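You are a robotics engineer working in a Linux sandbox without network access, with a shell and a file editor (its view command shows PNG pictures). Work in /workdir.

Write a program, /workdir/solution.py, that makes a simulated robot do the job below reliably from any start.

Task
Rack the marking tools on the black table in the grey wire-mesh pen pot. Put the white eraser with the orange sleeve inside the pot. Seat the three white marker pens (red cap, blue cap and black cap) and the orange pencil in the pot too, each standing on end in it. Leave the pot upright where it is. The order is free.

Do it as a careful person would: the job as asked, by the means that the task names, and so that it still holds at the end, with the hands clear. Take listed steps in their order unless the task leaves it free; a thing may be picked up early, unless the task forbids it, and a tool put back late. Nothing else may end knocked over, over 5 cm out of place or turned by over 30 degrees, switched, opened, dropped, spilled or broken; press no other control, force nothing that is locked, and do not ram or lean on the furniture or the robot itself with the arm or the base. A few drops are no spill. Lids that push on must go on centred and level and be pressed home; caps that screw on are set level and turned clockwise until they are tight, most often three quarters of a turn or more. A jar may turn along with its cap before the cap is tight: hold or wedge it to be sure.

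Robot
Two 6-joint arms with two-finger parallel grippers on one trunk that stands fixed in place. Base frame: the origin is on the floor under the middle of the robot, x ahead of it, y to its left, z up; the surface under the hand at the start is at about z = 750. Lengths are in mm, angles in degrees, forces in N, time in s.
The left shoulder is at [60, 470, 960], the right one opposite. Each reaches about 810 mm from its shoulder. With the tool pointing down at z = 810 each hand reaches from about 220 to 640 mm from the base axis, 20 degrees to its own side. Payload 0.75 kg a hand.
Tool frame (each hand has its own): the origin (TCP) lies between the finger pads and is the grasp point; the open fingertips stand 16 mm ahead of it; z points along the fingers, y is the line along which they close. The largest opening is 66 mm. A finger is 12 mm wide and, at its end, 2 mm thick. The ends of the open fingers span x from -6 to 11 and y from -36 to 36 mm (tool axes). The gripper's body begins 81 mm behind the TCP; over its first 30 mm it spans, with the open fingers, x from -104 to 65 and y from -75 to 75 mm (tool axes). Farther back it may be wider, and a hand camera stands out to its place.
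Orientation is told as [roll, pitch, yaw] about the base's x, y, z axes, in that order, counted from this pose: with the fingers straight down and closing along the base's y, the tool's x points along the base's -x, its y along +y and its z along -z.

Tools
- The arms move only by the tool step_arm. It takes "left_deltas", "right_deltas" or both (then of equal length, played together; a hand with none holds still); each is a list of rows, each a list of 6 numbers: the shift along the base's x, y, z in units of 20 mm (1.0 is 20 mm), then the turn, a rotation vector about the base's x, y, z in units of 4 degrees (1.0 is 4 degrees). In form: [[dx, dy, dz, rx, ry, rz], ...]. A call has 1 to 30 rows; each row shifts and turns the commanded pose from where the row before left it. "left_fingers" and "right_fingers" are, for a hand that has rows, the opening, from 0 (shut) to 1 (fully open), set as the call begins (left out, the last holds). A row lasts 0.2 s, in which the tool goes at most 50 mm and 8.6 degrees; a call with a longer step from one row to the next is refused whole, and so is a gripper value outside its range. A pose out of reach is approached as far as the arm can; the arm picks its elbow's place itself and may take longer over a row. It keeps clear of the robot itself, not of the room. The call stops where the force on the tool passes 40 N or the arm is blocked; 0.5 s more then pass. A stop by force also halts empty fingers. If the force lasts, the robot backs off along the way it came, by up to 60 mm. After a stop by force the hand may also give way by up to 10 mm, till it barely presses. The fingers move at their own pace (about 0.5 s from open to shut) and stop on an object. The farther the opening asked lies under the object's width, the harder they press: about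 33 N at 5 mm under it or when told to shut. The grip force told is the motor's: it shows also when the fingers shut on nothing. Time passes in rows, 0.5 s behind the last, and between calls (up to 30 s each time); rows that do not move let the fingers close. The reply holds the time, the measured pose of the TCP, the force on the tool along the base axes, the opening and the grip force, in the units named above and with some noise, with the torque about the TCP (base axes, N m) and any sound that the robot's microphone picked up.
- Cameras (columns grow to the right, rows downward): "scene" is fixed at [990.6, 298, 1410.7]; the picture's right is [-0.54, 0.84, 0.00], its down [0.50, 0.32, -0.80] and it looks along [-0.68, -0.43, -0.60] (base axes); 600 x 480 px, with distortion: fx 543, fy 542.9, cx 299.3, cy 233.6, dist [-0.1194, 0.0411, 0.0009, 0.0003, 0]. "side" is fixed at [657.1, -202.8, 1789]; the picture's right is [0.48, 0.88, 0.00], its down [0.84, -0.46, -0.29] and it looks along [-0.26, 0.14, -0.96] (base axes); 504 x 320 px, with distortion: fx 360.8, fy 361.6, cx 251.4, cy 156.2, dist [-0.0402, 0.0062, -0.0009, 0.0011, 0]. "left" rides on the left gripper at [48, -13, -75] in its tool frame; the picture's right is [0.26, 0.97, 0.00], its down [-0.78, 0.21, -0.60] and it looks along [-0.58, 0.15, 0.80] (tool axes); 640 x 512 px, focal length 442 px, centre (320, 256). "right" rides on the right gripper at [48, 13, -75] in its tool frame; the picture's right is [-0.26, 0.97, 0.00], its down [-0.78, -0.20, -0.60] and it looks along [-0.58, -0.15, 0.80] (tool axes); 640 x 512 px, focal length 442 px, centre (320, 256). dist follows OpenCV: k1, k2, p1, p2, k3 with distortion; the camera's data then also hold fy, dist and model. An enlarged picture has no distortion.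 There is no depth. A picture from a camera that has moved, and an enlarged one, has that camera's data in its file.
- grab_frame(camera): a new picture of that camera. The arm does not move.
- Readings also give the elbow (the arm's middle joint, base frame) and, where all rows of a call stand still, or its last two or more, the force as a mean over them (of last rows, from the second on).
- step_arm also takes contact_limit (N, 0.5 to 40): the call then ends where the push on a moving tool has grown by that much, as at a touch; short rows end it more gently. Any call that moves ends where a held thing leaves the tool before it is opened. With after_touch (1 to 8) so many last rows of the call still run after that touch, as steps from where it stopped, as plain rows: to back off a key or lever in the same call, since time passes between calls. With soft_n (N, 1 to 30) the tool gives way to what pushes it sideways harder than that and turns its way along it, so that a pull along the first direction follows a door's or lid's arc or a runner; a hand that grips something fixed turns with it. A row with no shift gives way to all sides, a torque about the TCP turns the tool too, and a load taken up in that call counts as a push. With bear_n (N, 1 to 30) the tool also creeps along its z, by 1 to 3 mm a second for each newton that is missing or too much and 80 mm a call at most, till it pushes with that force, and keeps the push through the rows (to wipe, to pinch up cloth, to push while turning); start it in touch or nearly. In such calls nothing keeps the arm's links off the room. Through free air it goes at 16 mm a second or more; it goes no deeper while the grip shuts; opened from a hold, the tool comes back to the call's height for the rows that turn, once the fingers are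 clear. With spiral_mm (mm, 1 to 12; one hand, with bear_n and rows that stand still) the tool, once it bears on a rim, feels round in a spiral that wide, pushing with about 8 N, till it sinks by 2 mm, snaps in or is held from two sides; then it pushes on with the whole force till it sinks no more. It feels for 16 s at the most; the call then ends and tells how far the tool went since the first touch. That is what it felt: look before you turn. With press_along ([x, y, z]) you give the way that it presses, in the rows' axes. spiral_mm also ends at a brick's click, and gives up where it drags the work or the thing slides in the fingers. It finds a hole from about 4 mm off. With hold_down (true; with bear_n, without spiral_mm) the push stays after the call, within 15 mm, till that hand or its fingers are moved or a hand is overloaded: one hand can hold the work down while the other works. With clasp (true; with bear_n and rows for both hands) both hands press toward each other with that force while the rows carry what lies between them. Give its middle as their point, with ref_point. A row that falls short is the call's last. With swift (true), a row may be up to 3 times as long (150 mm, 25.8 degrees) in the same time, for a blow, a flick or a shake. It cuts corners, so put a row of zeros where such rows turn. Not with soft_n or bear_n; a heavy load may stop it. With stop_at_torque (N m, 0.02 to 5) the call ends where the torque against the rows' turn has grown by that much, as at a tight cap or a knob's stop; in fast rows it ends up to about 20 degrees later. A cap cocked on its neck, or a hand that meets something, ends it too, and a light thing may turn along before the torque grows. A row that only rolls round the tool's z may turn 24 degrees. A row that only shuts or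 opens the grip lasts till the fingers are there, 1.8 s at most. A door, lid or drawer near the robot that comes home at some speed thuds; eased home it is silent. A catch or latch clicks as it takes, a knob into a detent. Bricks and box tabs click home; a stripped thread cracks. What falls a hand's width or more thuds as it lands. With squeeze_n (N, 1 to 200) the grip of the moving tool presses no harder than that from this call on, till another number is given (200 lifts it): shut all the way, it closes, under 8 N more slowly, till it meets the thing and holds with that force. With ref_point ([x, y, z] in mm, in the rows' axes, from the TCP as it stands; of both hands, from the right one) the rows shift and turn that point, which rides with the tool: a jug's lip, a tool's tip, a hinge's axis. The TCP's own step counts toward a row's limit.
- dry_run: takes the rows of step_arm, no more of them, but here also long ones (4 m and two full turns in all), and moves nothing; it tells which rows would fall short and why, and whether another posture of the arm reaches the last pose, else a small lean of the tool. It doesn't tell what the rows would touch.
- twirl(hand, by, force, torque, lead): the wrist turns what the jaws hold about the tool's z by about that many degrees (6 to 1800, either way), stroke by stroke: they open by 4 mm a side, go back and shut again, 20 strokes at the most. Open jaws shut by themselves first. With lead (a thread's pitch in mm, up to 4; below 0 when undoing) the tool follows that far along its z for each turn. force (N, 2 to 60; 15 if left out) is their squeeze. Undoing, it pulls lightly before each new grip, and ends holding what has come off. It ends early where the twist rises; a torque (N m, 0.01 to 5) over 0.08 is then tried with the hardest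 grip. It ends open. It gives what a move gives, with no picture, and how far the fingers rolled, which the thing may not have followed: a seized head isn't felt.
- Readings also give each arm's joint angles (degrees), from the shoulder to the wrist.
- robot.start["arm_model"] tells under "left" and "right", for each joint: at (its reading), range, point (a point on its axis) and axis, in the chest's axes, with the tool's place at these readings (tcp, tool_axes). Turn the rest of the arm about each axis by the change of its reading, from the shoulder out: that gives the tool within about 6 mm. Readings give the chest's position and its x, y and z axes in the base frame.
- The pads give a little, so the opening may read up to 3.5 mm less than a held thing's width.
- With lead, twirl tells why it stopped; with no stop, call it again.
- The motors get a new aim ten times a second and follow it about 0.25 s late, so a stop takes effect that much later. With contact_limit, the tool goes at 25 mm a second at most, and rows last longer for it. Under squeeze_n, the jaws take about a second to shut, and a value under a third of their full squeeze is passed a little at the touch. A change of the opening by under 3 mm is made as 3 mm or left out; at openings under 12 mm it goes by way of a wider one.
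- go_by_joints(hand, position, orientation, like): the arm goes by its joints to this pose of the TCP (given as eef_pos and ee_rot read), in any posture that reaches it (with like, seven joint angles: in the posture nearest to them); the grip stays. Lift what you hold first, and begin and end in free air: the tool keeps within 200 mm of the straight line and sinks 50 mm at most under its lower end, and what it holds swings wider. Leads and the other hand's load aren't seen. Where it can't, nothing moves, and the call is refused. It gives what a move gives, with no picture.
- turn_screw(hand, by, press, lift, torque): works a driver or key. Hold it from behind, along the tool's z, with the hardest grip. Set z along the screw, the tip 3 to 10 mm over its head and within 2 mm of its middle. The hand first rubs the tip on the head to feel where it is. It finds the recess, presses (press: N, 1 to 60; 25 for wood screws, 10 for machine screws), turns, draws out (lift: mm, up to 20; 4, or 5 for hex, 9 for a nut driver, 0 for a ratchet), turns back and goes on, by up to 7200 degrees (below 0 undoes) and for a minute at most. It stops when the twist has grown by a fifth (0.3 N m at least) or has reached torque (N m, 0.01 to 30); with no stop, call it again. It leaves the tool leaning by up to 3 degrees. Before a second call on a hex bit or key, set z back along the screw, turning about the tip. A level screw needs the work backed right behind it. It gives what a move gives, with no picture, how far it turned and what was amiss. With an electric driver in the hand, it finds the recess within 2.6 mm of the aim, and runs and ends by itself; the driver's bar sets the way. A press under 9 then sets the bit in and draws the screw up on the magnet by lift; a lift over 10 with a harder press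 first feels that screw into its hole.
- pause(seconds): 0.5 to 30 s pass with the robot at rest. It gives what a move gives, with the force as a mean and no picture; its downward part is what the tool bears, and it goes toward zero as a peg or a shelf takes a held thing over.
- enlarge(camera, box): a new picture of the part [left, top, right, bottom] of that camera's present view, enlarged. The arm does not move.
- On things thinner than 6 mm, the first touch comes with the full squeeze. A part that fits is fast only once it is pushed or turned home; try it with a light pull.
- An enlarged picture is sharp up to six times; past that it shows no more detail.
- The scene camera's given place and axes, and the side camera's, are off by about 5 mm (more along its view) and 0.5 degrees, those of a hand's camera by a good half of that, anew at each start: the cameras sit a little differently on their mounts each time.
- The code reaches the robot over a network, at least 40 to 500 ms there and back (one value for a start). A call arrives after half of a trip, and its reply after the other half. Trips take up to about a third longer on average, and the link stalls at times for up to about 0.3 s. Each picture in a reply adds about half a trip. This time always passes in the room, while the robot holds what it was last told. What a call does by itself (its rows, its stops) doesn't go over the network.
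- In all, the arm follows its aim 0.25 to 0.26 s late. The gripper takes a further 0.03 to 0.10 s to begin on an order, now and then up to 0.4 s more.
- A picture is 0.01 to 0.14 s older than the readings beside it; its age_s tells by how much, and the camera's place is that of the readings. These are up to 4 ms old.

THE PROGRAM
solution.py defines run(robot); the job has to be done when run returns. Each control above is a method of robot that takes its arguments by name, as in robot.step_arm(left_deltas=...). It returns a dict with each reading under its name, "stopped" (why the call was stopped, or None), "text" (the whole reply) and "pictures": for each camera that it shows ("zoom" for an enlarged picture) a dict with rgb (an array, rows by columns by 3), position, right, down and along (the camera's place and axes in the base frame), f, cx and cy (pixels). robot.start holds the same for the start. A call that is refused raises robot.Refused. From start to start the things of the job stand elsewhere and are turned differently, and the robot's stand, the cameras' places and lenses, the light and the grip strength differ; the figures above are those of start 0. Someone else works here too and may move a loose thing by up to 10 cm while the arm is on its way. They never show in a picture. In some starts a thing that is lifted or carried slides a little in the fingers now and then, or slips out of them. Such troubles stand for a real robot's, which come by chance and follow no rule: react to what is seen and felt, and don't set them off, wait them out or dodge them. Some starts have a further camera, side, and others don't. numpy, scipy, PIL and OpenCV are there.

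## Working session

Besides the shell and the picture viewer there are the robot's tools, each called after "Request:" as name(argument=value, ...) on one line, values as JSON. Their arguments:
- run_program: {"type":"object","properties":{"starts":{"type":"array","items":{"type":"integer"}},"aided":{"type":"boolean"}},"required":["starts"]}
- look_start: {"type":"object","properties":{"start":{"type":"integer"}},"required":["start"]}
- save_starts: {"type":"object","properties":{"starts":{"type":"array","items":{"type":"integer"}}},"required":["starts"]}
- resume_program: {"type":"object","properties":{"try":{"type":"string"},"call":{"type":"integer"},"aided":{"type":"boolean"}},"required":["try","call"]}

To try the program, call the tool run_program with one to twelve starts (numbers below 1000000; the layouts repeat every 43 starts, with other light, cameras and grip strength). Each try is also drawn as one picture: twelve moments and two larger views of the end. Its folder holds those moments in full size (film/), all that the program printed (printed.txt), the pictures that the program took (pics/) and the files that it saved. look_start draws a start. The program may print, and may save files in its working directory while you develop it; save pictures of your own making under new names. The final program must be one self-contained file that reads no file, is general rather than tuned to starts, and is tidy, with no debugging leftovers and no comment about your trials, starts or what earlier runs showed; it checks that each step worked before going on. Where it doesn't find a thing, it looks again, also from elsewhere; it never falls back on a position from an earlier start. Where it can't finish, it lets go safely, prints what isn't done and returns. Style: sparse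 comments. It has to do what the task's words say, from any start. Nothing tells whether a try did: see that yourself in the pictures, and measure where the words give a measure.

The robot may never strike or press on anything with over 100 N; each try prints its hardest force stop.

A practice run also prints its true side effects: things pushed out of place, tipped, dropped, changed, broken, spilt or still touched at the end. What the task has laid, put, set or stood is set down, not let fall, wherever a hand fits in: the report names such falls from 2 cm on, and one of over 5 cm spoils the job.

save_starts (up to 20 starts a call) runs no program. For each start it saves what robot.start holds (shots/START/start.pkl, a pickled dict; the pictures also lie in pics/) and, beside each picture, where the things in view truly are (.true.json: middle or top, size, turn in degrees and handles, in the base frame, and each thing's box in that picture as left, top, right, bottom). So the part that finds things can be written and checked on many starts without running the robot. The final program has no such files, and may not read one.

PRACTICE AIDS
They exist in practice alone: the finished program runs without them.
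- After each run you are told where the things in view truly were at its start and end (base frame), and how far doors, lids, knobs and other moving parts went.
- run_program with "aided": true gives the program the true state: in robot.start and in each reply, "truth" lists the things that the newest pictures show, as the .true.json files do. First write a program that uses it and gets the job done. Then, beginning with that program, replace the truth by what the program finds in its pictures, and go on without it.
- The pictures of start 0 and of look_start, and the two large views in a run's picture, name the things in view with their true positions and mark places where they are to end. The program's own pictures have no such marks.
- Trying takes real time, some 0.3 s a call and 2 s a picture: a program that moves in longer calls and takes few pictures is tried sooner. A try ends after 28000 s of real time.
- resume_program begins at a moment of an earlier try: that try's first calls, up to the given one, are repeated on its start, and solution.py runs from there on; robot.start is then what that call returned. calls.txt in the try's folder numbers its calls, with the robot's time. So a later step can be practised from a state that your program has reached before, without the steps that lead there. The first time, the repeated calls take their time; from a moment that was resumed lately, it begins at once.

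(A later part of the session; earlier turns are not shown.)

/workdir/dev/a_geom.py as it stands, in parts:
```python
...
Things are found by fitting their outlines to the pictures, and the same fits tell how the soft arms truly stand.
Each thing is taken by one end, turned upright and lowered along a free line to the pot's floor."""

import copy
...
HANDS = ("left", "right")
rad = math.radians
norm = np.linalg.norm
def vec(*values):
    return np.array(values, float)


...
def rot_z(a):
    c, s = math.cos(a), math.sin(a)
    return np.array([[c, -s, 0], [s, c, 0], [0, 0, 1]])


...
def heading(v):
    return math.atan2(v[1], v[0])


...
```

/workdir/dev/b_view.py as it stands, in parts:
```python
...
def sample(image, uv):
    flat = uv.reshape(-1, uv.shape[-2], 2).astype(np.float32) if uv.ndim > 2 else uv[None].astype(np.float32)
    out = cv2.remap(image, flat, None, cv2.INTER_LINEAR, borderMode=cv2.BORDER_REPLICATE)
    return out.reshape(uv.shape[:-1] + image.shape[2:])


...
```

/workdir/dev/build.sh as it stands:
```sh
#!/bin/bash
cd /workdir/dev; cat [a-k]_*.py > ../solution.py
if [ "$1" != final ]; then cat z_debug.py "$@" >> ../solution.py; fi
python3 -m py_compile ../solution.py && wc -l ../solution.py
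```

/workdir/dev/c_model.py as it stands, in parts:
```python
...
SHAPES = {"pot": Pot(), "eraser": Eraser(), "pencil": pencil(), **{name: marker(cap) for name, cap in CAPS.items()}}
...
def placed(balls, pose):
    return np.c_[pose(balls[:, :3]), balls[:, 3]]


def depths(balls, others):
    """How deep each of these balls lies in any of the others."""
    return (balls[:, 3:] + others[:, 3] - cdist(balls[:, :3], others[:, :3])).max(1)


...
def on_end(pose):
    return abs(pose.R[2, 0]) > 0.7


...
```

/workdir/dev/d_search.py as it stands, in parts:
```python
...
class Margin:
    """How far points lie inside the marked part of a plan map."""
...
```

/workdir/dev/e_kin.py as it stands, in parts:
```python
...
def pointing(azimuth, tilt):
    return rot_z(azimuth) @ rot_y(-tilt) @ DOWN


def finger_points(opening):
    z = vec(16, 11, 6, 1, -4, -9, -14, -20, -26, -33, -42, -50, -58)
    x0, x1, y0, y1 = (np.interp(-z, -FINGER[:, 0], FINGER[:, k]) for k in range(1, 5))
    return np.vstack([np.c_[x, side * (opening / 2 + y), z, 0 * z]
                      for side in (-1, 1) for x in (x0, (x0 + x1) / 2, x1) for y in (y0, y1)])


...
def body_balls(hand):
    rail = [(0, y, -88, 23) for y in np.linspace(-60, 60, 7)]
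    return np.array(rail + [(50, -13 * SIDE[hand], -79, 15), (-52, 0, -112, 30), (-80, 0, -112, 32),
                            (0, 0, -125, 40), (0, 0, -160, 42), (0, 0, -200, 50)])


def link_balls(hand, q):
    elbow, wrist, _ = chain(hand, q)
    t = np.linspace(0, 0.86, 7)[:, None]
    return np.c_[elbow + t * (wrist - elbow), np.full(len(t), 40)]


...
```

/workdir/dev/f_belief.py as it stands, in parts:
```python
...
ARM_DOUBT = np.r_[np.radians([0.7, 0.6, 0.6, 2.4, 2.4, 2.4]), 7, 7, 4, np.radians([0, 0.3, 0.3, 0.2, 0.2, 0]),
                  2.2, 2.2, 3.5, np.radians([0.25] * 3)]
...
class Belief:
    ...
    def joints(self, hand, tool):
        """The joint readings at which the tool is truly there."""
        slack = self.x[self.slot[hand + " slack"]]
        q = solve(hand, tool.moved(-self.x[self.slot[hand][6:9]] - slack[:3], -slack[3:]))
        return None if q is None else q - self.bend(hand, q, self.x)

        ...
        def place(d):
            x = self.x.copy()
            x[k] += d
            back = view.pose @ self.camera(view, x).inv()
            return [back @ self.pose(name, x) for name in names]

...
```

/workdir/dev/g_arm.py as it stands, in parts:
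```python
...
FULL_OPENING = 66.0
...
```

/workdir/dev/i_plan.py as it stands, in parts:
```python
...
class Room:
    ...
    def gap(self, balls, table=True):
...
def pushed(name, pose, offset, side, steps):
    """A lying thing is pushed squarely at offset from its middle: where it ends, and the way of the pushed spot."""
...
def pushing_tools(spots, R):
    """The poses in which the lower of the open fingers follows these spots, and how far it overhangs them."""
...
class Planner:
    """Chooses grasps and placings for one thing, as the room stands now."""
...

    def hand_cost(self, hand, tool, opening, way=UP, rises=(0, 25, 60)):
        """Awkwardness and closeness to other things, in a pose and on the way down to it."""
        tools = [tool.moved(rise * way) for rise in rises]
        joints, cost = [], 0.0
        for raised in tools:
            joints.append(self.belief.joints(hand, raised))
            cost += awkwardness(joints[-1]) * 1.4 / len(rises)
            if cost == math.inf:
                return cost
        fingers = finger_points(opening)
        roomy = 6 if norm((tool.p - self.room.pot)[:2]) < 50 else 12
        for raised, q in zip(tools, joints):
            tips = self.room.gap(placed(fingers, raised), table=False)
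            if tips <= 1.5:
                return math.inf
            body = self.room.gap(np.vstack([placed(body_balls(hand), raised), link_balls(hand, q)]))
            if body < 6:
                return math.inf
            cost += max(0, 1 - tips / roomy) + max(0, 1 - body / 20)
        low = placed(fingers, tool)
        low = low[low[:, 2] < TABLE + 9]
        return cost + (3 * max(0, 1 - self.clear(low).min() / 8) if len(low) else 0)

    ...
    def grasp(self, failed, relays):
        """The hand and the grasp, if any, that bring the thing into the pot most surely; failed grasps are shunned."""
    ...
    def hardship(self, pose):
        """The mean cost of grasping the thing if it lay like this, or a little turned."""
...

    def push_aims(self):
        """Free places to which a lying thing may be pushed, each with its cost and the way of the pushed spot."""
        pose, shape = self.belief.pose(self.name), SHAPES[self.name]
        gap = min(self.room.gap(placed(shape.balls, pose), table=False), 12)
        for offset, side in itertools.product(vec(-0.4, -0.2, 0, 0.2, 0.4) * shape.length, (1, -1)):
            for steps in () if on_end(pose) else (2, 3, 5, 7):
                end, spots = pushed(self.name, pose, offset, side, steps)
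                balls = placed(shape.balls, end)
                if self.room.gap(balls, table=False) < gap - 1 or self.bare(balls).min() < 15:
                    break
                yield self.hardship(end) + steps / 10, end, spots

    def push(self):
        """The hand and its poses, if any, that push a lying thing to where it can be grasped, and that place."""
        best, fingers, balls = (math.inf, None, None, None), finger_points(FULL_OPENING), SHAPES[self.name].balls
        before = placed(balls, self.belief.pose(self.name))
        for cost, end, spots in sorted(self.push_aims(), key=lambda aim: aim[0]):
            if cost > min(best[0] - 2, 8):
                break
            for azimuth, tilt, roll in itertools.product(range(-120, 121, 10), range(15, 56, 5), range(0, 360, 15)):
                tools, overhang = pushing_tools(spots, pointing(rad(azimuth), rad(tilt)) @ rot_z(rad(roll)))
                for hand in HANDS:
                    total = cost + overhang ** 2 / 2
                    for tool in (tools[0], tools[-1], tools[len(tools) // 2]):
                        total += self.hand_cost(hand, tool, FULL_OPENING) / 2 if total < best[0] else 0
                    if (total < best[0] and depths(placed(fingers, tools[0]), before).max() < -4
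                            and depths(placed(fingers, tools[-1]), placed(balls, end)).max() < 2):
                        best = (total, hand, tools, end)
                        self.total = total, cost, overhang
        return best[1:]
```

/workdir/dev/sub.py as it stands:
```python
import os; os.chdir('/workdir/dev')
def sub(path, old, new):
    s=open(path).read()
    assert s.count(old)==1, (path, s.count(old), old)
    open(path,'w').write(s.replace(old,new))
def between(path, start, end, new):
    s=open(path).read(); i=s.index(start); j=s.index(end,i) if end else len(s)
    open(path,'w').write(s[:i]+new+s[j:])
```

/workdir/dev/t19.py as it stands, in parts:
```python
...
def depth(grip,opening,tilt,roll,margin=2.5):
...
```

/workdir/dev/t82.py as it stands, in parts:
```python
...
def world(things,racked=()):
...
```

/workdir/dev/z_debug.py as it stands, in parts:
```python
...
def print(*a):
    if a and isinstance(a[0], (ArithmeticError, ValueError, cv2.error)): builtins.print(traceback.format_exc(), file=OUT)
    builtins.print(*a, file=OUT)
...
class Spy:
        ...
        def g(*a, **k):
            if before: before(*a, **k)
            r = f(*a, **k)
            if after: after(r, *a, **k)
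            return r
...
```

```bash
cd /workdir/dev; python3 - <<'EOF'
from sub import *
sub('i_plan.py','''rises=(0, 25, 60)):
        """Awk''','''rises=(0, 25, 60), least_gap=6):
        """Awk''')
sub('i_plan.py','''            if body < 6:
                return math.inf
            cost += max(0, 1 - tips / roomy) + max(0, 1 - body / 20)
''','''            if body < least_gap:
                return math.inf
            cost += max(0, 1 - tips / roomy) + max(0, 1 - body / 20) + max(0, 6 - body)
''')
sub('i_plan.py','''self.hand_cost(hand, tool, FULL_OPENING) / 2 if''','''self.hand_cost(hand, tool, FULL_OPENING, least_gap=1) / 2 if''')
EOF
cat > t90.py <<'EOF'
__name__='x'
exec(open('t82.py').read())
L=pickle.load(open('layouts.pkl','rb')); rng=np.random.default_rng(int(sys.argv[1])); t0=time.time(); k=-1
while time.time()-t0<470:
    E=world(L[34]); E.bare=Margin(np.ones(E.clear.depth.shape,bool)); B=E.belief; k+=1
    for h in HANDS: B.x[B.slot[h]]=ARM_DOUBT*rng.normal(size=len(ARM_DOUBT))
    if k<13 and k not in eval(sys.argv[2]): continue
    P=Planner(E,'eraser',[],False); t=time.time(); h,g=P.grasp([],0)
    if g: print('grasp',h,round(g.cost,1),flush=True); continue
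    h,Ts,end=P.push()
    body=h and [round(P.room.gap(np.vstack([placed(body_balls(h),T),link_balls(h,E.belief.joints(h,T))]))) for T in Ts]
    print(k,'shift',B.x[B.slot['left']][6:9],h,h and (np.array(P.total),end.p[:2],round(math.degrees(heading(end.R[:,0])))),body,round(time.time()-t),flush=True)
EOF
(python3 t90.py 1 "(7,12)" > /tmp/o1.txt 2>&1 &); timeout 570 python3 t90.py 0 "(6,)"; sleep 20; cat /tmp/o1.txt
```

```text
6 shift [-5.8 16.4 -2.8] left (array([7.4, 4.1, 0.6]), array([570.1,  75.4]), 76) [7, 6, 6] 36
13 shift [ 2.5  2.9 -5. ] left (array([7.1, 4.7, 0.4]), array([556.2,  76.1]), 71) [13, 9, 7, 5] 34
14 shift [ 4.6 -0.1 -4.1] left (array([7.2, 5.1, 0.4]), array([556.2,  76.1]), 71) [13, 9, 7, 5] 37
15 shift [12.1  1.1  4.9] left (array([5.1, 3.2, 0.3]), array([556.2,  76.1]), 71) [17, 12, 9, 6] 28
16 shift [-0.3  2.5 -4.6] left (array([5.6, 3. , 0.6]), array([565.2,  76.7]), 64) [18, 16, 13, 5] 31
17 shift [3.1 2.4 1.9] left (array([4.1, 1.6, 0.4]), array([556.2,  76.1]), 71) [13, 9, 7, 5] 23
18 shift [ 1.2 -3.2  8.5] left (array([4.2, 2. , 0.4]), array([556.2,  76.1]), 71) [13, 9, 7, 5] 23
19 shift [-2.  -4.4 -0.4] left (array([5.2, 2.8, 0.4]), array([556.2,  76.1]), 71) [13, 9, 7, 5] 26
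20 shift [4.8 6.  8.9] left (array([4.5, 2. , 0.4]), array([556.2,  76.1]), 71) [13, 9, 7, 5] 25
21 shift [ 4.8  1.2 -2. ] left (array([3.8, 1.5, 0.4]), array([556.2,  76.1]), 71) [13, 9, 7, 5] 25
22 shift [-1.2 -9.7  2.7] left (array([6.7, 4.6, 0.4]), array([556.2,  76.1]), 71) [13, 9, 7, 5] 32
23 shift [-13.4  -5.4  -0.2] left (array([9.7, 6.9, 0.5]), array([564.1,  74.8]), 81) [9, 6, 5] 38
24 shift [-7.4 -4.7  4.3] left (array([5.8, 3. , 0.6]), array([565.2,  76.7]), 64) [18, 16, 13, 5] 28
25 shift [-8.2 -6.4  1.8] left (array([6.1, 3.5, 0.6]), array([565.2,  76.7]), 64) [18, 16, 13, 5] 27
26 shift [4.2 0.5 0.6] left (array([5.3, 3. , 0.4]), array([556.2,  76.1]), 71) [13, 9, 7, 5] 26
27 shift [-4.  -1.1 -7. ] left (array([5.3, 2.7, 0.6]), array([565.2,  76.7]), 64) [18, 16, 13, 5] 26
28 shift [-4.2  6.7 -3.6] left (array([8.1, 5.6, 0.6]), array([570.1,  75.4]), 76) [7, 6, 6] 37
7 shift [-4.1 -1.1 -1.9] left (array([13.6,  5.3,  1.8]), array([556.2,  76.1]), 71) [16, 16, 9, 3] 40
12 shift [-9.2 -4.3  6.7] left (array([9.8, 6.3, 0.4]), array([565.2,  76.7]), 64) [10, 7, 6, 3] 40
13 shift [ -5.4 -10.5   3.8] left (array([4.4, 2.1, 0.4]), array([556.2,  76.1]), 71) [13, 9, 7, 5] 23
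14 shift [-10.4  -3.2  -2.2] left (array([5.4, 2. , 0.4]), array([565.2,  76.7]), 64) [10, 7, 6, 3] 27
15 shift [-3.3 -2.5  2.6] left (array([5. , 2.6, 0.4]), array([556.2,  76.1]), 71) [13, 9, 7, 5] 27
16 shift [-6.1  4.5 -3.8] None None None 36
17 shift [ 6.7 12.1 -1.6] left (array([5.4, 2.7, 0.4]), array([556.2,  76.1]), 71) [13, 9, 7, 5] 26
18 shift [ 1.1 -5.9 -3.4] left (array([4.7, 2.5, 0.4]), array([556.2,  76.1]), 71) [13, 9, 7, 5] 24
19 shift [6.2 2.4 0.4] left (array([5.3, 3.1, 0.4]), array([556.2,  76.1]), 71) [13, 9, 7, 5] 27
20 shift [  8.1 -10.6   0. ] left (array([3.8, 2.4, 0.2]), array([556.2,  76.1]), 71) [17, 17, 15, 12] 23
21 shift [-5.4 15.6  1.4] left (array([10.2,  6.9,  0.6]), array([570.1,  75.4]), 76) [7, 6, 6] 40
22 shift [-1.9  0.4 -1.7] left (array([5.4, 2.9, 0.4]), array([556.2,  76.1]), 71) [13, 9, 7, 5] 26
23 shift [-8.8 -7.   3.5] left (array([6.7, 4. , 0.6]), array([565.2,  76.7]), 64) [18, 16, 13, 5] 28
24 shift [ -9.4 -11.7  -0.1] left (array([3.9, 1.5, 0.4]), array([556.2,  76.1]), 71) [13, 9, 7, 5] 23
25 shift [-3.8  6.3  0.8] left (array([6.2, 2.3, 0.4]), array([565.2,  76.7]), 64) [10, 7, 6, 3] 26
26 shift [ 5.1 -4.  -1.5] left (array([4.7, 2.9, 0.3]), array([556.2,  76.1]), 71) [17, 12, 9, 6] 26
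27 shift [-1.2 -6.8  2.6] left (array([4.8, 2.6, 0.6]), array([565.2,  76.7]), 64) [18, 16, 13, 5] 25
```

```bash
cd /workdir/dev; python3 - <<'EOF'
from sub import *
between('i_plan.py','    def push_aims(self):',None,'''    def push_aims(self):
        """Free places to which a lying thing may be pushed, each with its cost and the way of the pushed spot."""
        pose, shape = self.belief.pose(self.name), SHAPES[self.name]
        gap = min(self.room.gap(placed(shape.balls, pose), table=False), 12)
        for offset, side in itertools.product(vec(-0.4, -0.2, 0, 0.2, 0.4) * shape.length, (1, -1)):
            for steps in () if on_end(pose) else (2, 3, 5, 7):
                end, spots = pushed(self.name, pose, offset, side, steps)
                balls = placed(shape.balls, end)
                if self.room.gap(balls, table=False) < gap - 1 or self.bare(balls).min() < 15:
                    break
                yield self.hardship(end) + steps / 10, end, spots

    def push(self):
        """The hand and its poses, if any, that push a lying thing to where it can be grasped, and that place."""
        best, fingers, balls = (math.inf, None, None, None), finger_points(FULL_OPENING), SHAPES[self.name].balls
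        before = placed(balls, self.belief.pose(self.name))
        for cost, end, spots in sorted(self.push_aims(), key=lambda aim: aim[0]):
            if cost > min(best[0] - 2, 8):
                break
            for azimuth, tilt, roll in itertools.product(range(-120, 121, 10), range(15, 56, 5), range(0, 360, 15)):
                tools, overhang = pushing_tools(spots, pointing(rad(azimuth), rad(tilt)) @ rot_z(rad(roll)))
                for hand in HANDS:
                    total = cost + overhang ** 2 / 2
                    for tool in (tools[0], tools[-1], tools[len(tools) // 2]):
                        if total < best[0]:
                            total += self.hand_cost(hand, tool, FULL_OPENING, least_gap=1) / 2
                    if (total < best[0] and depths(placed(fingers, tools[0]), before).max() < -4
                            and depths(placed(fingers, tools[-1]), placed(balls, end)).max() < 2):
                        best = (total, hand, tools, end)
        return best[1:]
''')
sub('a_geom.py','''along a free line to the pot's floor."""''','''along a free line to the pot's floor.
What can't be taken by an end is first laid or pushed to a handier place."""''')
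EOF
./build.sh; awk 'length>120' [a-k]_*.py; mkdir -p old/v28 && cp [a-k]_*.py z_debug.py old/v28/
python3 - <<'EOF'
import random
random.seed(77)
for b in range(4):
    print([43*random.randrange(100,23000)+l for l in random.sample([i for i in range(42)],12)])
EOF
```

```text
2541 ../solution.py
[398755, 44267, 704782, 247609, 273777, 719096, 551794, 261986, 471404, 457271, 169549, 127135]
[763414, 111816, 144987, 303094, 467681, 127939, 138042, 817133, 654164, 116098, 762332, 154346]
[669742, 571627, 199254, 545806, 22339, 53783, 77876, 702903, 895468, 59871, 508790, 614144]
[688394, 501611, 589734, 815316, 5320, 91937, 682655, 210620, 41934, 15843, 342328, 128527]
```

Request:
run_program(starts=[43030,86031,129032,172033,215034,258035,301036,344037,387038,430039,473040,516041])

```text
start 43030: the program ran to its end; ended at 744 s after 362 calls; force stops 0; side effects: none; picture: runs/041_start43030/film.png
truly, at the start (base frame, mm): eraser middle [458.0, -294.0, 756.0], turned -111.0 degrees; pen pot middle [450.0, -110.0, 799.0], turned -90.0 degrees; marker pen middle [471.0, 175.0, 759.0], turned 115.0 degrees; marker pen middle [288.0, 100.0, 759.0], turned 139.0 degrees; marker pen middle [365.0, -373.0, 759.0], turned 0.0 degrees; orange pencil middle [316.0, -83.0, 753.0], turned -166.0 degrees; white tailor's chalk middle [300.0, -310.0, 753.0], turned -90.0 degrees
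truly, at the end (base frame, mm): eraser middle [448.0, -107.0, 785.0], turned -2.0 degrees; pen pot middle [449.0, -111.0, 799.0], turned -90.0 degrees; marker pen middle [467.0, -103.0, 821.0], turned -86.0 degrees; marker pen middle [462.0, -129.0, 821.0], turned 70.0 degrees; marker pen middle [432.0, -126.0, 821.0], turned 10.0 degrees; orange pencil middle [440.0, -94.0, 809.0], turned -150.0 degrees; white tailor's chalk middle [300.0, -310.0, 753.0], turned -90.0 degrees
the black marker isn't where it was | cpu 124 calls 362 pictures 126 attempts {'eraser': 2, 'pencil': 2, 're

start 86031: the program ran to its end; ended at 579 s after 277 calls; force stops 0; side effects: none; picture: runs/041_start86031/film.png
truly, at the start (base frame, mm): eraser middle [559.0, -206.0, 756.0], turned 93.0 degrees; pen pot middle [500.0, 35.0, 799.0], turned -90.0 degrees; marker pen middle [644.0, 121.0, 759.0], turned 144.0 degrees; marker pen middle [373.0, 197.0, 759.0], turned -76.0 degrees; marker pen middle [423.0, -70.0, 759.0], turned 86.0 degrees; orange pencil middle [359.0, 36.0, 753.0], turned 108.0 degrees; white tailor's chalk middle [350.0, -165.0, 753.0], turned -90.0 degrees
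truly, at the end (base frame, mm): eraser middle [517.0, 53.0, 785.0], turned 121.0 degrees; pen pot middle [502.0, 36.0, 799.0], turned -90.0 degrees; marker pen middle [519.0, 26.0, 821.0], turned -85.0 degrees; marker pen middle [498.0, 14.0, 821.0], turned -7.0 degrees; marker pen middle [484.0, 46.0, 821.0], turned 8.0 degrees; orange pencil middle [484.0, 23.0, 815.0], turned 27.0 degrees; white tailor's chalk middle [350.0, -165.0, 753.0], turned -90.0 degrees
cpu 104 calls 277 pictures 99 attempts {'eraser': 2, 'pencil': 1, 'red

start 129032: the program ran to its end; ended at 565 s after 280 calls; force stops 0; side effects: none; picture: runs/041_start129032/film.png
truly, at the start (base frame, mm): eraser middle [404.0, -126.0, 756.0], turned 73.0 degrees; pen pot middle [502.0, 63.0, 799.0], turned -79.0 degrees; marker pen middle [435.0, 219.0, 759.0], turned -93.0 degrees; marker pen middle [317.0, 233.0, 759.0], turned -129.0 degrees; marker pen middle [331.0, -243.0, 759.0], turned 131.0 degrees; orange pencil middle [294.0, 49.0, 753.0], turned 67.0 degrees; white tailor's chalk middle [250.0, -143.0, 753.0], turned -90.0 degrees; small card sheet middle [657.0, -205.0, 750.0], its own corners [[525.0, -80.0, 750.0], [584.0, -371.0, 750.0], [790.0, -329.0, 751.0], [730.0, -38.0, 750.0]], 100% lying open
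truly, at the end (base frame, mm): eraser middle [516.0, 52.0, 785.0], turned 140.0 degrees; pen pot middle [502.0, 63.0, 799.0], turned -79.0 degrees; marker pen middle [523.0, 75.0, 821.0], turned -96.0 degrees; marker pen middle [498.0, 45.0, 821.0], turned -21.0 degrees; marker pen middle [498.0, 81.0, 821.0], turned 19.0 degrees; orange pencil middle [482.0, 53.0, 816.0], turned 29.0 degrees; narrow cloth offcut middle [615.0, -379.0, 751.0], its own corners [[545.0, -325.0, 751.0], [599.0, -428.0, 752.0], [682.0, -399.0, 750.0], [684.0, -345.0, 762.0]], 100% lying open; white tailor's chalk middle [250.0, -143.0, 753.0], turned -90.0 degrees
cpu 101 calls 280 pictures 98 attempts {'eraser': 2, 'pencil': 1, 'red

start 172033: the program ran to its end; ended at 589 s after 344 calls; force stops 0; side effects: none; picture: runs/041_start172033/film.png
truly, at the start (base frame, mm): eraser middle [620.0, 56.0, 756.0], turned 154.0 degrees; pen pot middle [492.0, 193.0, 799.0], turned 83.0 degrees; marker pen middle [630.0, 355.0, 759.0], turned 74.0 degrees; marker pen middle [408.0, 388.0, 759.0], turned -11.0 degrees; marker pen middle [383.0, -83.0, 759.0], turned -115.0 degrees; orange pencil middle [304.0, 198.0, 753.0], turned -117.0 degrees; narrow tape roll middle [727.0, -677.0, 754.0], turned -152.0 degrees
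truly, at the end (base frame, mm): eraser middle [492.0, 180.0, 785.0], turned 96.0 degrees; pen pot middle [491.0, 193.0, 799.0], turned 83.0 degrees; marker pen middle [512.0, 186.0, 821.0], turned -129.0 degrees; marker pen middle [501.0, 212.0, 821.0], turned -101.0 degrees; marker pen middle [473.0, 202.0, 822.0], turned -12.0 degrees; orange pencil middle [464.0, 192.0, 816.0], turned -56.0 degrees
the red marker isn't where it was | cpu 109 calls 344 pictures 132 attempts {'eraser': 2, 'pencil': 1, 're

start 215034: the program ran to its end; ended at 754 s after 352 calls; force stops 0; side effects: none; picture: runs/041_start215034/film.png
truly, at the start (base frame, mm): eraser middle [580.0, 76.0, 756.0], turned 99.0 degrees; pen pot middle [495.0, 148.0, 799.0], turned 170.0 degrees; marker pen middle [489.0, 313.0, 759.0], turned -102.0 degrees; marker pen middle [269.0, 292.0, 759.0], turned 55.0 degrees; marker pen middle [411.0, -161.0, 759.0], turned 17.0 degrees; orange pencil middle [314.0, -15.0, 753.0], turned 87.0 degrees; white tailor's chalk middle [300.0, -109.0, 753.0], turned -90.0 degrees
truly, at the end (base frame, mm): eraser middle [505.0, 153.0, 785.0], turned 32.0 degrees; pen pot middle [495.0, 148.0, 799.0], turned 170.0 degrees; marker pen middle [511.0, 130.0, 821.0], turned -99.0 degrees; marker pen middle [487.0, 127.0, 821.0], turned 3.0 degrees; marker pen middle [484.0, 164.0, 821.0], turned -115.0 degrees; orange pencil middle [470.0, 147.0, 817.0], turned 178.0 degrees
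[62] TEXT ['right hand out of reach, approached as far as the arm can: | [67] TEXT ['right hand out of reach, approached as far as the arm can: | cpu 139 calls 352 pictures 120 attempts {'eraser': 3, 'pencil': 1, 're

start 258035: the program ran to its end; ended at 732 s after 354 calls; force stops 0; side effects: none; picture: runs/041_start258035/film.png
truly, at the start (base frame, mm): eraser middle [611.0, 56.0, 756.0], turned -162.0 degrees; pen pot middle [600.0, 144.0, 799.0], turned 179.0 degrees; marker pen middle [608.0, 308.0, 759.0], turned -88.0 degrees; marker pen middle [437.0, 196.0, 759.0], turned 121.0 degrees; marker pen middle [498.0, -102.0, 759.0], turned -4.0 degrees; orange pencil middle [315.0, 208.0, 753.0], turned -12.0 degrees
truly, at the end (base frame, mm): eraser middle [604.0, 142.0, 765.0], turned 150.0 degrees; pen pot middle [600.0, 144.0, 799.0], turned 179.0 degrees; marker pen middle [605.0, 121.0, 821.0], turned -64.0 degrees; marker pen middle [619.0, 159.0, 821.0], turned 89.0 degrees; marker pen middle [585.0, 133.0, 821.0], turned -2.0 degrees; orange pencil middle [590.0, 169.0, 817.0], turned 146.0 degrees
the blue marker isn't where it was | cpu 100 calls 354 pictures 125 attempts {'eraser': 3, 'pencil': 1, 're

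start 301036: the program ran to its end; ended at 645 s after 341 calls; force stops 0; side effects: none; picture: runs/041_start301036/film.png
truly, at the start (base frame, mm): eraser middle [496.0, 127.0, 756.0], turned 131.0 degrees; pen pot middle [472.0, 215.0, 799.0], turned -179.0 degrees; marker pen middle [429.0, 341.0, 759.0], turned 84.0 degrees; marker pen middle [328.0, 287.0, 759.0], turned 36.0 degrees; marker pen middle [265.0, -106.0, 759.0], turned 43.0 degrees; orange pencil middle [263.0, 151.0, 753.0], turned 138.0 degrees; white tailor's chalk middle [250.0, -26.0, 753.0], turned -90.0 degrees
truly, at the end (base frame, mm): eraser middle [477.0, 214.0, 785.0], turned 2.0 degrees; pen pot middle [472.0, 215.0, 799.0], turned -179.0 degrees; marker pen middle [467.0, 197.0, 821.0], turned -118.0 degrees; marker pen middle [479.0, 237.0, 821.0], turned -117.0 degrees; marker pen middle [454.0, 228.0, 821.0], turned 19.0 degrees; orange pencil middle [447.0, 208.0, 816.0], turned 33.0 degrees
cpu 98 calls 341 pictures 122 attempts {'eraser': 3, 'pencil': 2, 'red

start 344037: the program ran to its end; ended at 588 s after 306 calls; force stops 0; side effects: none; picture: runs/041_start344037/film.png
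truly, at the start (base frame, mm): eraser middle [415.0, 52.0, 756.0], turned 41.0 degrees; pen pot middle [488.0, 156.0, 799.0], turned 86.0 degrees; marker pen middle [584.0, 283.0, 759.0], turned -106.0 degrees; marker pen middle [347.0, 330.0, 759.0], turned 37.0 degrees; marker pen middle [362.0, -125.0, 759.0], turned -174.0 degrees; orange pencil middle [299.0, 164.0, 753.0], turned -140.0 degrees; white tailor's chalk middle [250.0, -43.0, 753.0], turned -90.0 degrees
truly, at the end (base frame, mm): eraser middle [483.0, 149.0, 785.0], turned -81.0 degrees; pen pot middle [486.0, 155.0, 799.0], turned 86.0 degrees; marker pen middle [508.0, 149.0, 821.0], turned -101.0 degrees; marker pen middle [501.0, 174.0, 821.0], turned -63.0 degrees; marker pen middle [463.0, 154.0, 821.0], turned 78.0 degrees; orange pencil middle [489.0, 181.0, 816.0], turned -145.0 degrees; narrow cloth offcut middle [615.0, -329.0, 751.0], its own corners [[544.0, -275.0, 751.0], [599.0, -378.0, 752.0], [682.0, -349.0, 750.0], [684.0, -295.0, 762.0]], 100% lying open
[107] TEXT ['stopped in row 13 (left hand): the held thing left the to | the left arm stopped: stopped in row 13 (left hand): the held thing le | cpu 104 calls 306 pictures 106 attempts {'eraser': 2, 'pencil': 1, 're

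start 387038: the program ran to its end; ended at 779 s after 344 calls; force stops 0; side effects: none; picture: runs/041_start387038/film.png
truly, at the start (base frame, mm): eraser middle [456.0, -288.0, 756.0], turned 84.0 degrees; pen pot middle [400.0, -94.0, 799.0], turned -90.0 degrees; marker pen middle [479.0, 170.0, 759.0], turned 132.0 degrees; marker pen middle [223.0, 57.0, 759.0], turned 82.0 degrees; marker pen middle [397.0, -391.0, 759.0], turned -45.0 degrees; orange pencil middle [247.0, -79.0, 753.0], turned 21.0 degrees; white tailor's chalk middle [250.0, -294.0, 753.0], turned -90.0 degrees
truly, at the end (base frame, mm): eraser middle [397.0, -92.0, 785.0], turned 117.0 degrees; pen pot middle [400.0, -94.0, 799.0], turned -90.0 degrees; marker pen middle [410.0, -77.0, 821.0], turned -27.0 degrees; marker pen middle [418.0, -107.0, 821.0], turned -106.0 degrees; marker pen middle [386.0, -109.0, 822.0], turned 176.0 degrees; orange pencil middle [380.0, -90.0, 809.0], turned 70.0 degrees; white tailor's chalk middle [250.0, -294.0, 753.0], turned -90.0 degrees
the eraser isn't where it was | [155] TEXT ["left hand out of reach, approached as far as the arm can: | cpu 114 calls 344 pictures 119 attempts {'eraser': 3, 'pencil': 2, 're

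start 430039: the program ran to its end; ended at 543 s after 264 calls; force stops 0; side effects: none; picture: runs/041_start430039/film.png
truly, at the start (base frame, mm): eraser middle [396.0, -164.0, 756.0], turned -174.0 degrees; pen pot middle [450.0, 8.0, 799.0], turned 151.0 degrees; marker pen middle [391.0, 173.0, 759.0], turned 65.0 degrees; marker pen middle [263.0, 88.0, 759.0], turned -134.0 degrees; marker pen middle [419.0, -315.0, 759.0], turned -11.0 degrees; orange pencil middle [244.0, -79.0, 753.0], turned -159.0 degrees; white tailor's chalk middle [250.0, -297.0, 753.0], turned -90.0 degrees
truly, at the end (base frame, mm): eraser middle [459.0, 16.0, 785.0], turned -169.0 degrees; pen pot middle [450.0, 7.0, 799.0], turned 152.0 degrees; marker pen middle [464.0, -10.0, 821.0], turned -72.0 degrees; marker pen middle [442.0, -11.0, 821.0], turned -22.0 degrees; marker pen middle [435.0, 19.0, 821.0], turned -7.0 degrees; orange pencil middle [426.0, 4.0, 811.0], turned -78.0 degrees; white tailor's chalk middle [250.0, -297.0, 753.0], turned -90.0 degrees; narrow cloth offcut middle [615.0, -379.0, 751.0], its own corners [[545.0, -325.0, 751.0], [599.0, -428.0, 752.0], [682.0, -399.0, 750.0], [684.0, -345.0, 762.0]], 100% lying open
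cpu 92 calls 264 pictures 92 attempts {'eraser': 2, 'pencil': 1, 'red

start 473040: the program ran to its end; ended at 602 s after 345 calls; force stops 1, the hardest at 40 N; side effects: none; picture: runs/041_start473040/film.png
truly, at the start (base frame, mm): eraser middle [556.0, -121.0, 756.0], turned 142.0 degrees; pen pot middle [500.0, -37.0, 799.0], turned -90.0 degrees; marker pen middle [626.0, 144.0, 759.0], turned -100.0 degrees; marker pen middle [396.0, 174.0, 759.0], turned 110.0 degrees; marker pen middle [494.0, -301.0, 759.0], turned 77.0 degrees; orange pencil middle [408.0, -138.0, 753.0], turned 158.0 degrees; white tailor's chalk middle [350.0, -237.0, 753.0], turned -90.0 degrees
truly, at the end (base frame, mm): eraser middle [507.0, -29.0, 785.0], turned 125.0 degrees; pen pot middle [500.0, -37.0, 799.0], turned -90.0 degrees; marker pen middle [520.0, -41.0, 821.0], turned -17.0 degrees; marker pen middle [487.0, -19.0, 821.0], turned -12.0 degrees; marker pen middle [499.0, -54.0, 821.0], turned -3.0 degrees; orange pencil middle [475.0, -37.0, 816.0], turned -4.0 degrees; white tailor's chalk middle [350.0, -237.0, 753.0], turned -90.0 degrees
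cpu 110 calls 345 pictures 116 attempts {'eraser': 3, 'pencil': 1, 're

start 516041: the program ran to its end; ended at 910 s after 437 calls; force stops 0; side effects: none; picture: runs/041_start516041/film.png
truly, at the start (base frame, mm): eraser middle [526.0, -377.0, 756.0], turned 46.0 degrees; pen pot middle [500.0, -188.0, 799.0], turned -90.0 degrees; marker pen middle [551.0, 100.0, 759.0], turned -40.0 degrees; marker pen middle [499.0, -60.0, 759.0], turned 40.0 degrees; marker pen middle [520.0, -295.0, 759.0], turned 26.0 degrees; orange pencil middle [316.0, -287.0, 753.0], turned -84.0 degrees; white tailor's chalk middle [350.0, -388.0, 753.0], turned -90.0 degrees
truly, at the end (base frame, mm): eraser middle [503.0, -183.0, 785.0], turned 121.0 degrees; pen pot middle [501.0, -187.0, 799.0], turned -90.0 degrees; marker pen middle [523.0, -180.0, 821.0], turned -45.0 degrees; marker pen middle [512.0, -208.0, 821.0], turned 145.0 degrees; marker pen middle [484.0, -188.0, 821.0], turned -42.0 degrees; orange pencil middle [487.0, -209.0, 817.0], turned 35.0 degrees; white tailor's chalk middle [350.0, -388.0, 753.0], turned -90.0 degrees
[34] TEXT ['stopped in row 1 (right hand): the held thing left the too | the right arm stopped: stopped in row 1 (right hand): the held thing l | [242] TEXT ['stopped in row 7 (right hand): the held thing left the to | the right arm stopped: stopped in row 7 (right hand): the held thing l | [265] TEXT ['stopped in row 1 (right hand): the held thing left the to | the right arm stopped: stopped in row 1 (right hand): the held thing l | cpu 131 calls 437 pictures 146 attempts {'eraser': 3, 'pencil': 1, 're
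```

```bash
cd /workdir/runs; ls 041_start43030 041_start43030/film; for r in 041_start43030 041_start387038 041_start430039; do echo "## $r"; tac $r/dbg.txt | awk '{print} /^lower pot/{exit}' | tac | grep -E "^lower|grip|pursue" | cut -c1-200; done
```

```text
041_start43030:
calls.txt
dbg.txt
film
film.png
log.pkl
moves.pkl
pics
printed.txt
solution.py

041_start43030/film:
00_0s.png
01_44s.png
02_89s.png
03_117s.png
04_153s.png
05_199s.png
06_268s.png
07_330s.png
08_409s.png
09_504s.png
10_660s.png
11_744s.png
## 041_start43030
lower pot cost 0.0 foot [-17.5  -0.    0.5] top [-26.4  15.4 127.3] az -21
[342] pursue n=76 score 0.69 pen@[ 418. -100.  926.] lean 8 moved [0.3 0.1 0.5] 0deg ri:0.32/0.1 sc:0.84/1.0 si:0.63/0.8
[342] pursue n=361 score 0.69 pen@[ 418. -100.  926.] lean 8 moved [0.3 0.1 0.5] 0deg ri:0.32/0.1 sc:0.84/1.0 si:0.63/0.8
[342] pursue n=1 score 0.31 era@[ 450. -107.  785.] lean 1 moved [0.  0.7 0.1] 1deg ri:0.22/0.2 sc:0.28/0.1 si:0.35/1.0
[342] pursue n=986 score 0.41 era@[ 455. -111.  785.] lean 3 moved [ 5.4 -3.1 -0. ] 2deg ri:0.00/0.0 sc:0.08/0.2 si:0.54/0.6
[342] pursue n=1 score 0.61 red@[ 470. -104.  822.] lean 1 moved [ 0.1 -0.   0.3] 0deg ri:0.47/0.2 sc:0.65/1.0 si:0.62/0.4
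[342] pursue n=1 score 0.58 blu@[ 465. -129.  822.] lean 1 moved [-0.1  0.  -0. ] 0deg ri:0.65/0.5 sc:0.51/1.0 si:0.61/0.6
[342] pursue n=1 score 0.41 bla@[466. -87. 823.] lean 1 moved [ 0.2 -0.1 -0.8] 0deg ri:0.13/0.2 sc:0.43/0.6 si:0.49/1.0
[348] pursue n=76 score 0.60 pen@[ 421. -100.  861.] lean 7 moved [-0.3  0.4 -0.1] 1deg ri:0.27/0.1 sc:0.77/1.0 si:0.50/0.7
[348] pursue n=361 score 0.60 pen@[ 421. -100.  861.] lean 7 moved [-0.3  0.4 -0.1] 1deg ri:0.27/0.1 sc:0.77/1.0 si:0.50/0.7
[348] pursue n=1 score 0.31 era@[ 450. -108.  785.] lean 1 moved [-0.1 -0.1 -0.2] 0deg ri:0.22/0.1 sc:0.28/0.1 si:0.33/1.0
[348] pursue n=987 score 0.31 era@[ 450. -108.  785.] lean 1 moved [-0.1 -0.1 -0.2] 0deg ri:0.22/0.1 sc:0.28/0.1 si:0.33/1.0
[348] pursue n=1 score 0.69 red@[ 470. -103.  822.] lean 1 moved [-0.4  0.3 -0.9] 0deg ri:0.76/0.4 sc:0.65/1.0 si:0.64/0.3
[348] pursue n=1 score 0.51 blu@[ 465. -129.  822.] lean 1 moved [-0.2  0.1 -0.6] 0deg ri:0.40/0.8 sc:0.51/1.0 si:0.62/0.6
[348] pursue n=1 score 0.33 bla@[466. -86. 824.] lean 1 moved [0.1 0.2 0.9] 1deg ri:0.10/0.7 sc:0.42/0.6 si:0.48/1.0
[348] pursue n=551 score 0.33 bla@[466. -86. 824.] lean 1 moved [0.1 0.2 0.9] 1deg ri:0.10/0.7 sc:0.42/0.6 si:0.48/1.0
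[353] grip 15 -> 15.5 tool [411.4 -94.7 870.7] lowest 856.5
[358] pursue n=1 score 0.23 era@[ 450. -108.  785.] lean 1 moved [ 0.3 -0.6 -0.2] 1deg ri:0.08/0.9 sc:0.26/0.2 si:0.37/1.0
[358] pursue n=840 score 0.23 era@[ 450. -108.  785.] lean 1 moved [ 0.3 -0.6 -0.2] 1deg ri:0.08/0.9 sc:0.26/0.2 si:0.37/1.0
[358] pursue n=1 score 0.42 red@[ 470. -103.  822.] lean 1 moved [ 0.2 -0.   0.4] 0deg ri:0.21/0.8 sc:0.61/1.0 si:0.44/0.3
[358] pursue n=1 score 0.46 blu@[ 465. -129.  822.] lean 0 moved [-0.3 -0.  -0.2] 0deg ri:0.31/1.0 sc:0.54/1.0 si:0.55/0.6
[358] pursue n=1 score 0.26 bla@[467. -87. 823.] lean 1 moved [ 0.2 -0.7 -1.1] 0deg ri:0.15/0.6 sc:0.17/0.6 si:0.44/1.0
[358] pursue n=355 score 0.26 bla@[467. -87. 823.] lean 1 moved [ 0.2 -0.7 -1.1] 0deg ri:0.15/0.6 sc:0.17/0.6 si:0.44/1.0
[358] pursue n=1 score 0.05 pen@[ 429. -105.  816.] lean 7 moved [ 0.6 -0.3  0.3] 1deg ri:-0.00/1.0 sc:0.04/0.6 si:0.11/1.0
[358] pursue n=1552 score 0.71 pen@[442. -94. 809.] lean 31 moved [13.9 11.  -7. ] 31deg ri:0.81/0.9 sc:0.46/0.2 si:0.70/0.9
## 041_start387038
lower pot cost 0.0 foot [-5.  25.   0.5] top [-28.   11.7 125.7] az -22
[330] pursue n=76 score 0.64 pen@[378. -85. 858.] lean 12 moved [-0.5  0.7  0.2] 1deg le:0.30/0.4 sc:0.82/0.8 si:0.68/1.0
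[330] pursue n=361 score 0.64 pen@[378. -85. 858.] lean 12 moved [-0.5  0.7  0.2] 1deg le:0.30/0.4 sc:0.82/0.8 si:0.68/1.0
[330] pursue n=1 score 0.30 era@[401. -98. 783.] lean 1 moved [0.3 0.7 0.1] 1deg le:0.35/0.2 sc:0.25/0.5 si:0.33/0.4
[330] pursue n=748 score 0.30 era@[401. -98. 783.] lean 1 moved [0.3 0.7 0.1] 1deg le:0.35/0.2 sc:0.25/0.5 si:0.33/0.4
[330] pursue n=1 score 0.66 red@[415. -82. 822.] lean 0 moved [-0.  -0.3  0.3] 0deg le:0.65/0.3 sc:0.91/0.4 si:0.48/0.7
[330] pursue n=1 score 0.57 blu@[ 423. -114.  822.] lean 1 moved [-0.  -0.3  0.3] 0deg le:0.60/0.3 sc:0.66/1.0 si:0.45/0.9
[330] pursue n=1 score 0.54 bla@[ 389. -115.  821.] lean 0 moved [-0.2 -1.5  1.5] 1deg le:0.47/0.3 sc:0.67/1.0 si:0.44/0.9
[335] grip 15 -> 15.4 tool [366.1 -79.5 864.5] lowest 851.5
[340] pursue n=1 score 0.25 era@[402. -99. 784.] lean 3 moved [ 0.5 -0.6  1.4] 2deg le:0.12/0.8 sc:0.27/0.5 si:0.41/0.4
[340] pursue n=625 score 0.25 era@[402. -99. 784.] lean 3 moved [ 0.5 -0.6  1.4] 2deg le:0.12/0.8 sc:0.27/0.5 si:0.41/0.4
[340] pursue n=1 score 0.60 red@[416. -82. 821.] lean 1 moved [ 0.4  0.1 -0.2] 0deg le:0.44/1.0 sc:0.91/0.4 si:0.55/0.8
[340] pursue n=1 score 0.59 blu@[ 424. -114.  822.] lean 1 moved [ 0.3 -0.1  0.1] 0deg le:0.71/0.5 sc:0.64/1.0 si:0.44/1.0
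[340] pursue n=1 score 0.53 bla@[ 390. -115.  822.] lean 1 moved [ 0.8 -0.7  0.3] 1deg le:0.42/0.9 sc:0.68/1.0 si:0.49/1.0
[340] pursue n=1 score 0.06 pen@[386. -81. 817.] lean 11 moved [-2.7  1.9 -0.5] 1deg le:0.12/1.0 sc:-0.04/0.6 si:0.11/1.0
[340] pursue n=1412 score 0.57 pen@[385. -96. 810.] lean 30 moved [ -3.8 -13.1  -7.6] 22deg le:0.63/1.0 sc:0.40/0.5 si:0.65/0.5
## 041_start430039
lower pot cost 0.2 foot [-15.   -5.    0.3] top [-32.8  -5.  127. ] az 14
[255] grip 15 -> 15.7 tool [404.9  -3.5 864.6] lowest 851.4
[260] pursue n=1 score 0.17 era@[459.  15. 785.] lean 1 moved [-0.3 -0.1 -0.6] 0deg ri:-0.10/0.5 sc:0.37/1.0 si:0.00/0.0
[260] pursue n=628 score 0.17 era@[459.  15. 785.] lean 1 moved [-0.3 -0.1 -0.6] 0deg ri:-0.10/0.5 sc:0.37/1.0 si:0.00/0.0
[260] pursue n=1 score 0.61 red@[465. -11. 822.] lean 0 moved [-0.1 -0.4 -0.5] 0deg ri:0.66/0.6 sc:0.61/1.0 si:0.16/0.1
[260] pursue n=1 score 0.57 blu@[442. -13. 822.] lean 0 moved [ 0.   0.3 -0.2] 0deg ri:0.47/1.0 sc:0.67/0.9 si:0.00/0.0
[260] pursue n=1 score 0.57 bla@[436.  17. 822.] lean 0 moved [ 0.1  0.7 -0.1] 0deg ri:0.45/0.9 sc:0.68/1.0 si:0.00/0.0
[260] pursue n=1 score 0.22 pen@[425.   1. 818.] lean 9 moved [-1.3  0.2 -0.1] 3deg ri:0.29/1.0 sc:0.00/0.2 si:0.00/0.0
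[260] pursue n=1420 score 0.61 pen@[425.   4. 811.] lean 27 moved [-1.4  3.1 -6.1] 26deg ri:0.73/1.0 sc:0.44/0.4 si:0.00/0.0
```

```bash
cd /workdir/runs; python3 - <<'EOF'
import glob,re,pickle,numpy as np,math
np.set_printoptions(precision=0,suppress=True,linewidth=200)
out=[]
for d in sorted(glob.glob('03[3-7]_*')+glob.glob('04*_*')):
    try: t=open(d+'/dbg.txt').read()
    except: continue
    i=t.rfind('===== pencil'); s=t[i:]
    lo=re.findall(r'lower pot cost (\S+) foot \[(.*?)\] top \[(.*?)\]',s)
    j=s.rfind('lower pot'); 
    if not lo: continue
    m=re.findall(r'pursue n=(\d+) score (\S+) pen@\[(.*?)\] lean (\d+)',s[j:])
    if not m: continue
    f=np.array(lo[-1][1].split(),float); tp=np.array(lo[-1][2].split(),float)
    lean=math.degrees(math.acos((tp-f)[2]/np.linalg.norm(tp-f)))
    out.append((int(m[-1][3]),d,f,tp,round(lean),lo[-1][0],m[-1][1]))
print(len(out),np.histogram([o[0] for o in out],[0,5,10,15,20,25,30,35,90])[0])
for o in sorted(out,key=lambda o:-o[0])[:30]: print(*o)
EOF
```

```text
76 [ 1  5 48 10  1  5  6  0]
31 034_start154330 [-5. 20.  1.] [ 10.  29. 127.] 8 0.0 0.68
31 041_start43030 [-18.  -0.   0.] [-26.  15. 127.] 8 0.0 0.71
30 034_start116072 [  2. -25.   1.] [-15. -25. 128.] 8 0.1 0.57
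30 035_start887827 [-18.  -8.   1.] [-18. -25. 127.] 8 0.0 0.74
30 037_start128546 [-15.   8.   1.] [-15.  25. 127.] 8 0.0 0.62
30 041_start387038 [-5. 25.  0.] [-28.  12. 126.] 12 0.0 0.57
29 037_start342351 [-20. -12.   1.] [-11. -28. 128.] 8 1.4 0.37
28 035_start127929 [ 0. 18.  1.] [ 15.  26. 128.] 8 0.1 0.67
28 036_start815301 [-18.   0.   1.] [-26.  15. 128.] 8 0.0 0.73
27 041_start430039 [-15.  -5.   0.] [-33.  -5. 127.] 8 0.2 0.61
26 034_start127929 [15. 15.  1.] [  6.  30. 128.] 8 0.1 0.50
20 033_start274388 [  8. -18.   7.] [ 26. -18. 134.] 8 1.2 0.58
18 033_start666038 [-8. 18.  1.] [-25.  18. 128.] 8 0.0 0.47
18 033_start756685 [1. 6. 7.] [-30.  24. 130.] 16 2.1 0.41
18 033_start986706 [-22.   5.   1.] [-31. -10. 128.] 8 2.6 0.44
18 037_start682640 [-8.  0.  0.] [-30. -13. 126.] 12 0.0 0.50
18 041_start86031 [0. 0. 0.] [-31. -18. 123.] 16 0.0 0.40
17 036_start926524 [28. -5.  1.] [ 14. -28. 126.] 12 0.0 0.65
16 034_start762313 [-18.   0.   1.] [-26. -15. 128.] 8 0.1 0.65
16 041_start129032 [-8.  0.  0.] [-30. -13. 125.] 12 0.0 0.55
15 035_start921073 [ 20. -12.   1.] [ 11. -28. 127.] 8 1.8 0.51
15 041_start172033 [-15. -15.   0.] [-30.  -6. 127.] 8 0.0 0.55
14 034_start144966 [-15.  12.   0.] [-30.   4. 127.] 8 2.7 0.44
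14 037_start210637 [ 6. 20.  7.] [ 24.  20. 134.] 8 1.3 0.78
14 041_start344037 [-10.  15.   0.] [ -1.  30. 127.] 8 0.1 0.59
13 033_start105592 [ 22. -11.   8.] [ 13. -26. 134.] 8 1.2 0.59
13 033_start118337 [-2. 12.  1.] [ -2.  30. 127.] 8 0.2 0.59
13 034_start467684 [-20.   5.   1.] [-29. -10. 127.] 8 0.0 0.48
13 036_start424505 [-12.  10.   1.] [-30.  10. 128.] 8 0.3 0.49
13 040_start77 [-5. 12.  0.] [ -5.  30. 127.] 8 0.2 0.56
```

```bash
cd /workdir/runs; cat > ../dev/t91.py <<'EOF'
import glob,re,pickle,numpy as np,math,sys
np.set_printoptions(precision=0,suppress=True,linewidth=200)
out=[]
for d in sorted(sum((glob.glob('/workdir/runs/'+p) for p in sys.argv[1:]),[])):
    try: t=open(d+'/dbg.txt').read()
    except: continue
    i=t.rfind('===== pencil'); s=t[i:]
    lo=re.findall(r'lower pot cost (\S+) foot \[(.*?)\] top \[(.*?)\] az (\S+)',s)
    j=s.rfind('lower pot'); 
    if not lo: continue
    m=re.findall(r'pursue n=(\d+) score (\S+) pen@\[(.*?)\] lean (\d+)',s[j:])
    if not m: continue
    f=np.array(lo[-1][1].split(),float); tp=np.array(lo[-1][2].split(),float)
    lean=math.degrees(math.acos((tp-f)[2]/np.linalg.norm(tp-f))); u=(tp-f)[:2]/(np.linalg.norm((tp-f)[:2])+1e-9)
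    alpha=math.degrees(math.asin(min(1,abs(f[0]*u[1]-f[1]*u[0])/33.8)))
    rel=(math.degrees(math.atan2(u[1],u[0]))-float(lo[-1][3])+180)%360-180
    out.append((round(alpha),int(m[-1][3]),round(lean),round(rel),round(f[2]),d.split('/')[-1]))
for o in sorted(out): print(*o,end=' | ')
EOF
python3 ../dev/t91.py '03[3-7]_*' '04*_*' | sed 's/ 0[0-9][0-9]_start[0-9]*//g'
```

```text
0 11 8 -180 0 | 0 11 8 -152 1 | 0 18 16 -167 0 | 3 8 8 152 1 | 3 9 8 -166 1 | 3 9 8 139 1 | 3 10 8 -180 1 | 3 10 8 -141 8 | 3 10 8 -126 1 | 3 11 8 -180 0 | 3 11 8 -180 8 | 3 11 8 -167 1 | 4 10 8 -180 8 | 4 10 8 -152 1 | 4 11 8 -180 1 | 4 11 8 -167 1 | 4 12 8 -180 0 | 4 12 8 -180 0 | 4 12 8 -180 1 | 4 12 8 -180 7 | 4 13 8 -180 1 | 4 13 8 -166 1 | 6 10 8 -125 1 | 6 11 8 -166 0 | 6 16 12 -152 0 | 6 18 12 -154 0 | 9 10 8 -180 1 | 9 10 8 -125 0 | 9 12 8 -166 1 | 9 13 8 -180 0 | 9 27 8 166 0 | 10 18 16 139 7 | 12 0 8 -139 1 | 12 10 8 140 1 | 12 11 8 -111 1 | 13 10 8 -166 1 | 13 10 8 138 0 | 13 11 8 122 1 | 17 10 8 137 8 | 17 11 8 -166 1 | 17 13 8 -180 1 | 18 11 8 152 1 | 18 12 8 167 1 | 20 8 8 -126 0 | 20 11 8 -167 1 | 20 11 8 139 0 | 20 12 8 152 1 | 24 12 8 -112 1 | 26 30 8 112 1 | 27 8 8 -111 1 | 27 10 8 125 1 | 27 11 8 137 1 | 27 12 8 -153 1 | 27 16 8 -127 1 | 27 28 8 125 1 | 27 28 8 153 1 | 27 31 8 141 0 | 29 14 8 108 0 | 31 18 8 153 1 | 31 20 8 -63 7 | 31 30 8 -82 1 | 33 12 8 -125 1 | 33 14 8 179 0 | 36 10 8 99 7 | 36 13 8 -97 1 | 36 14 8 94 7 | 36 31 8 111 1 | 37 15 8 125 0 | 37 26 8 -111 1 | 41 18 8 -123 1 | 44 15 8 167 1 | 44 29 8 -80 1 | 46 13 8 167 8 | 46 30 12 -128 0 | 48 30 8 108 1 | 51 17 12 -128 1 | 
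```

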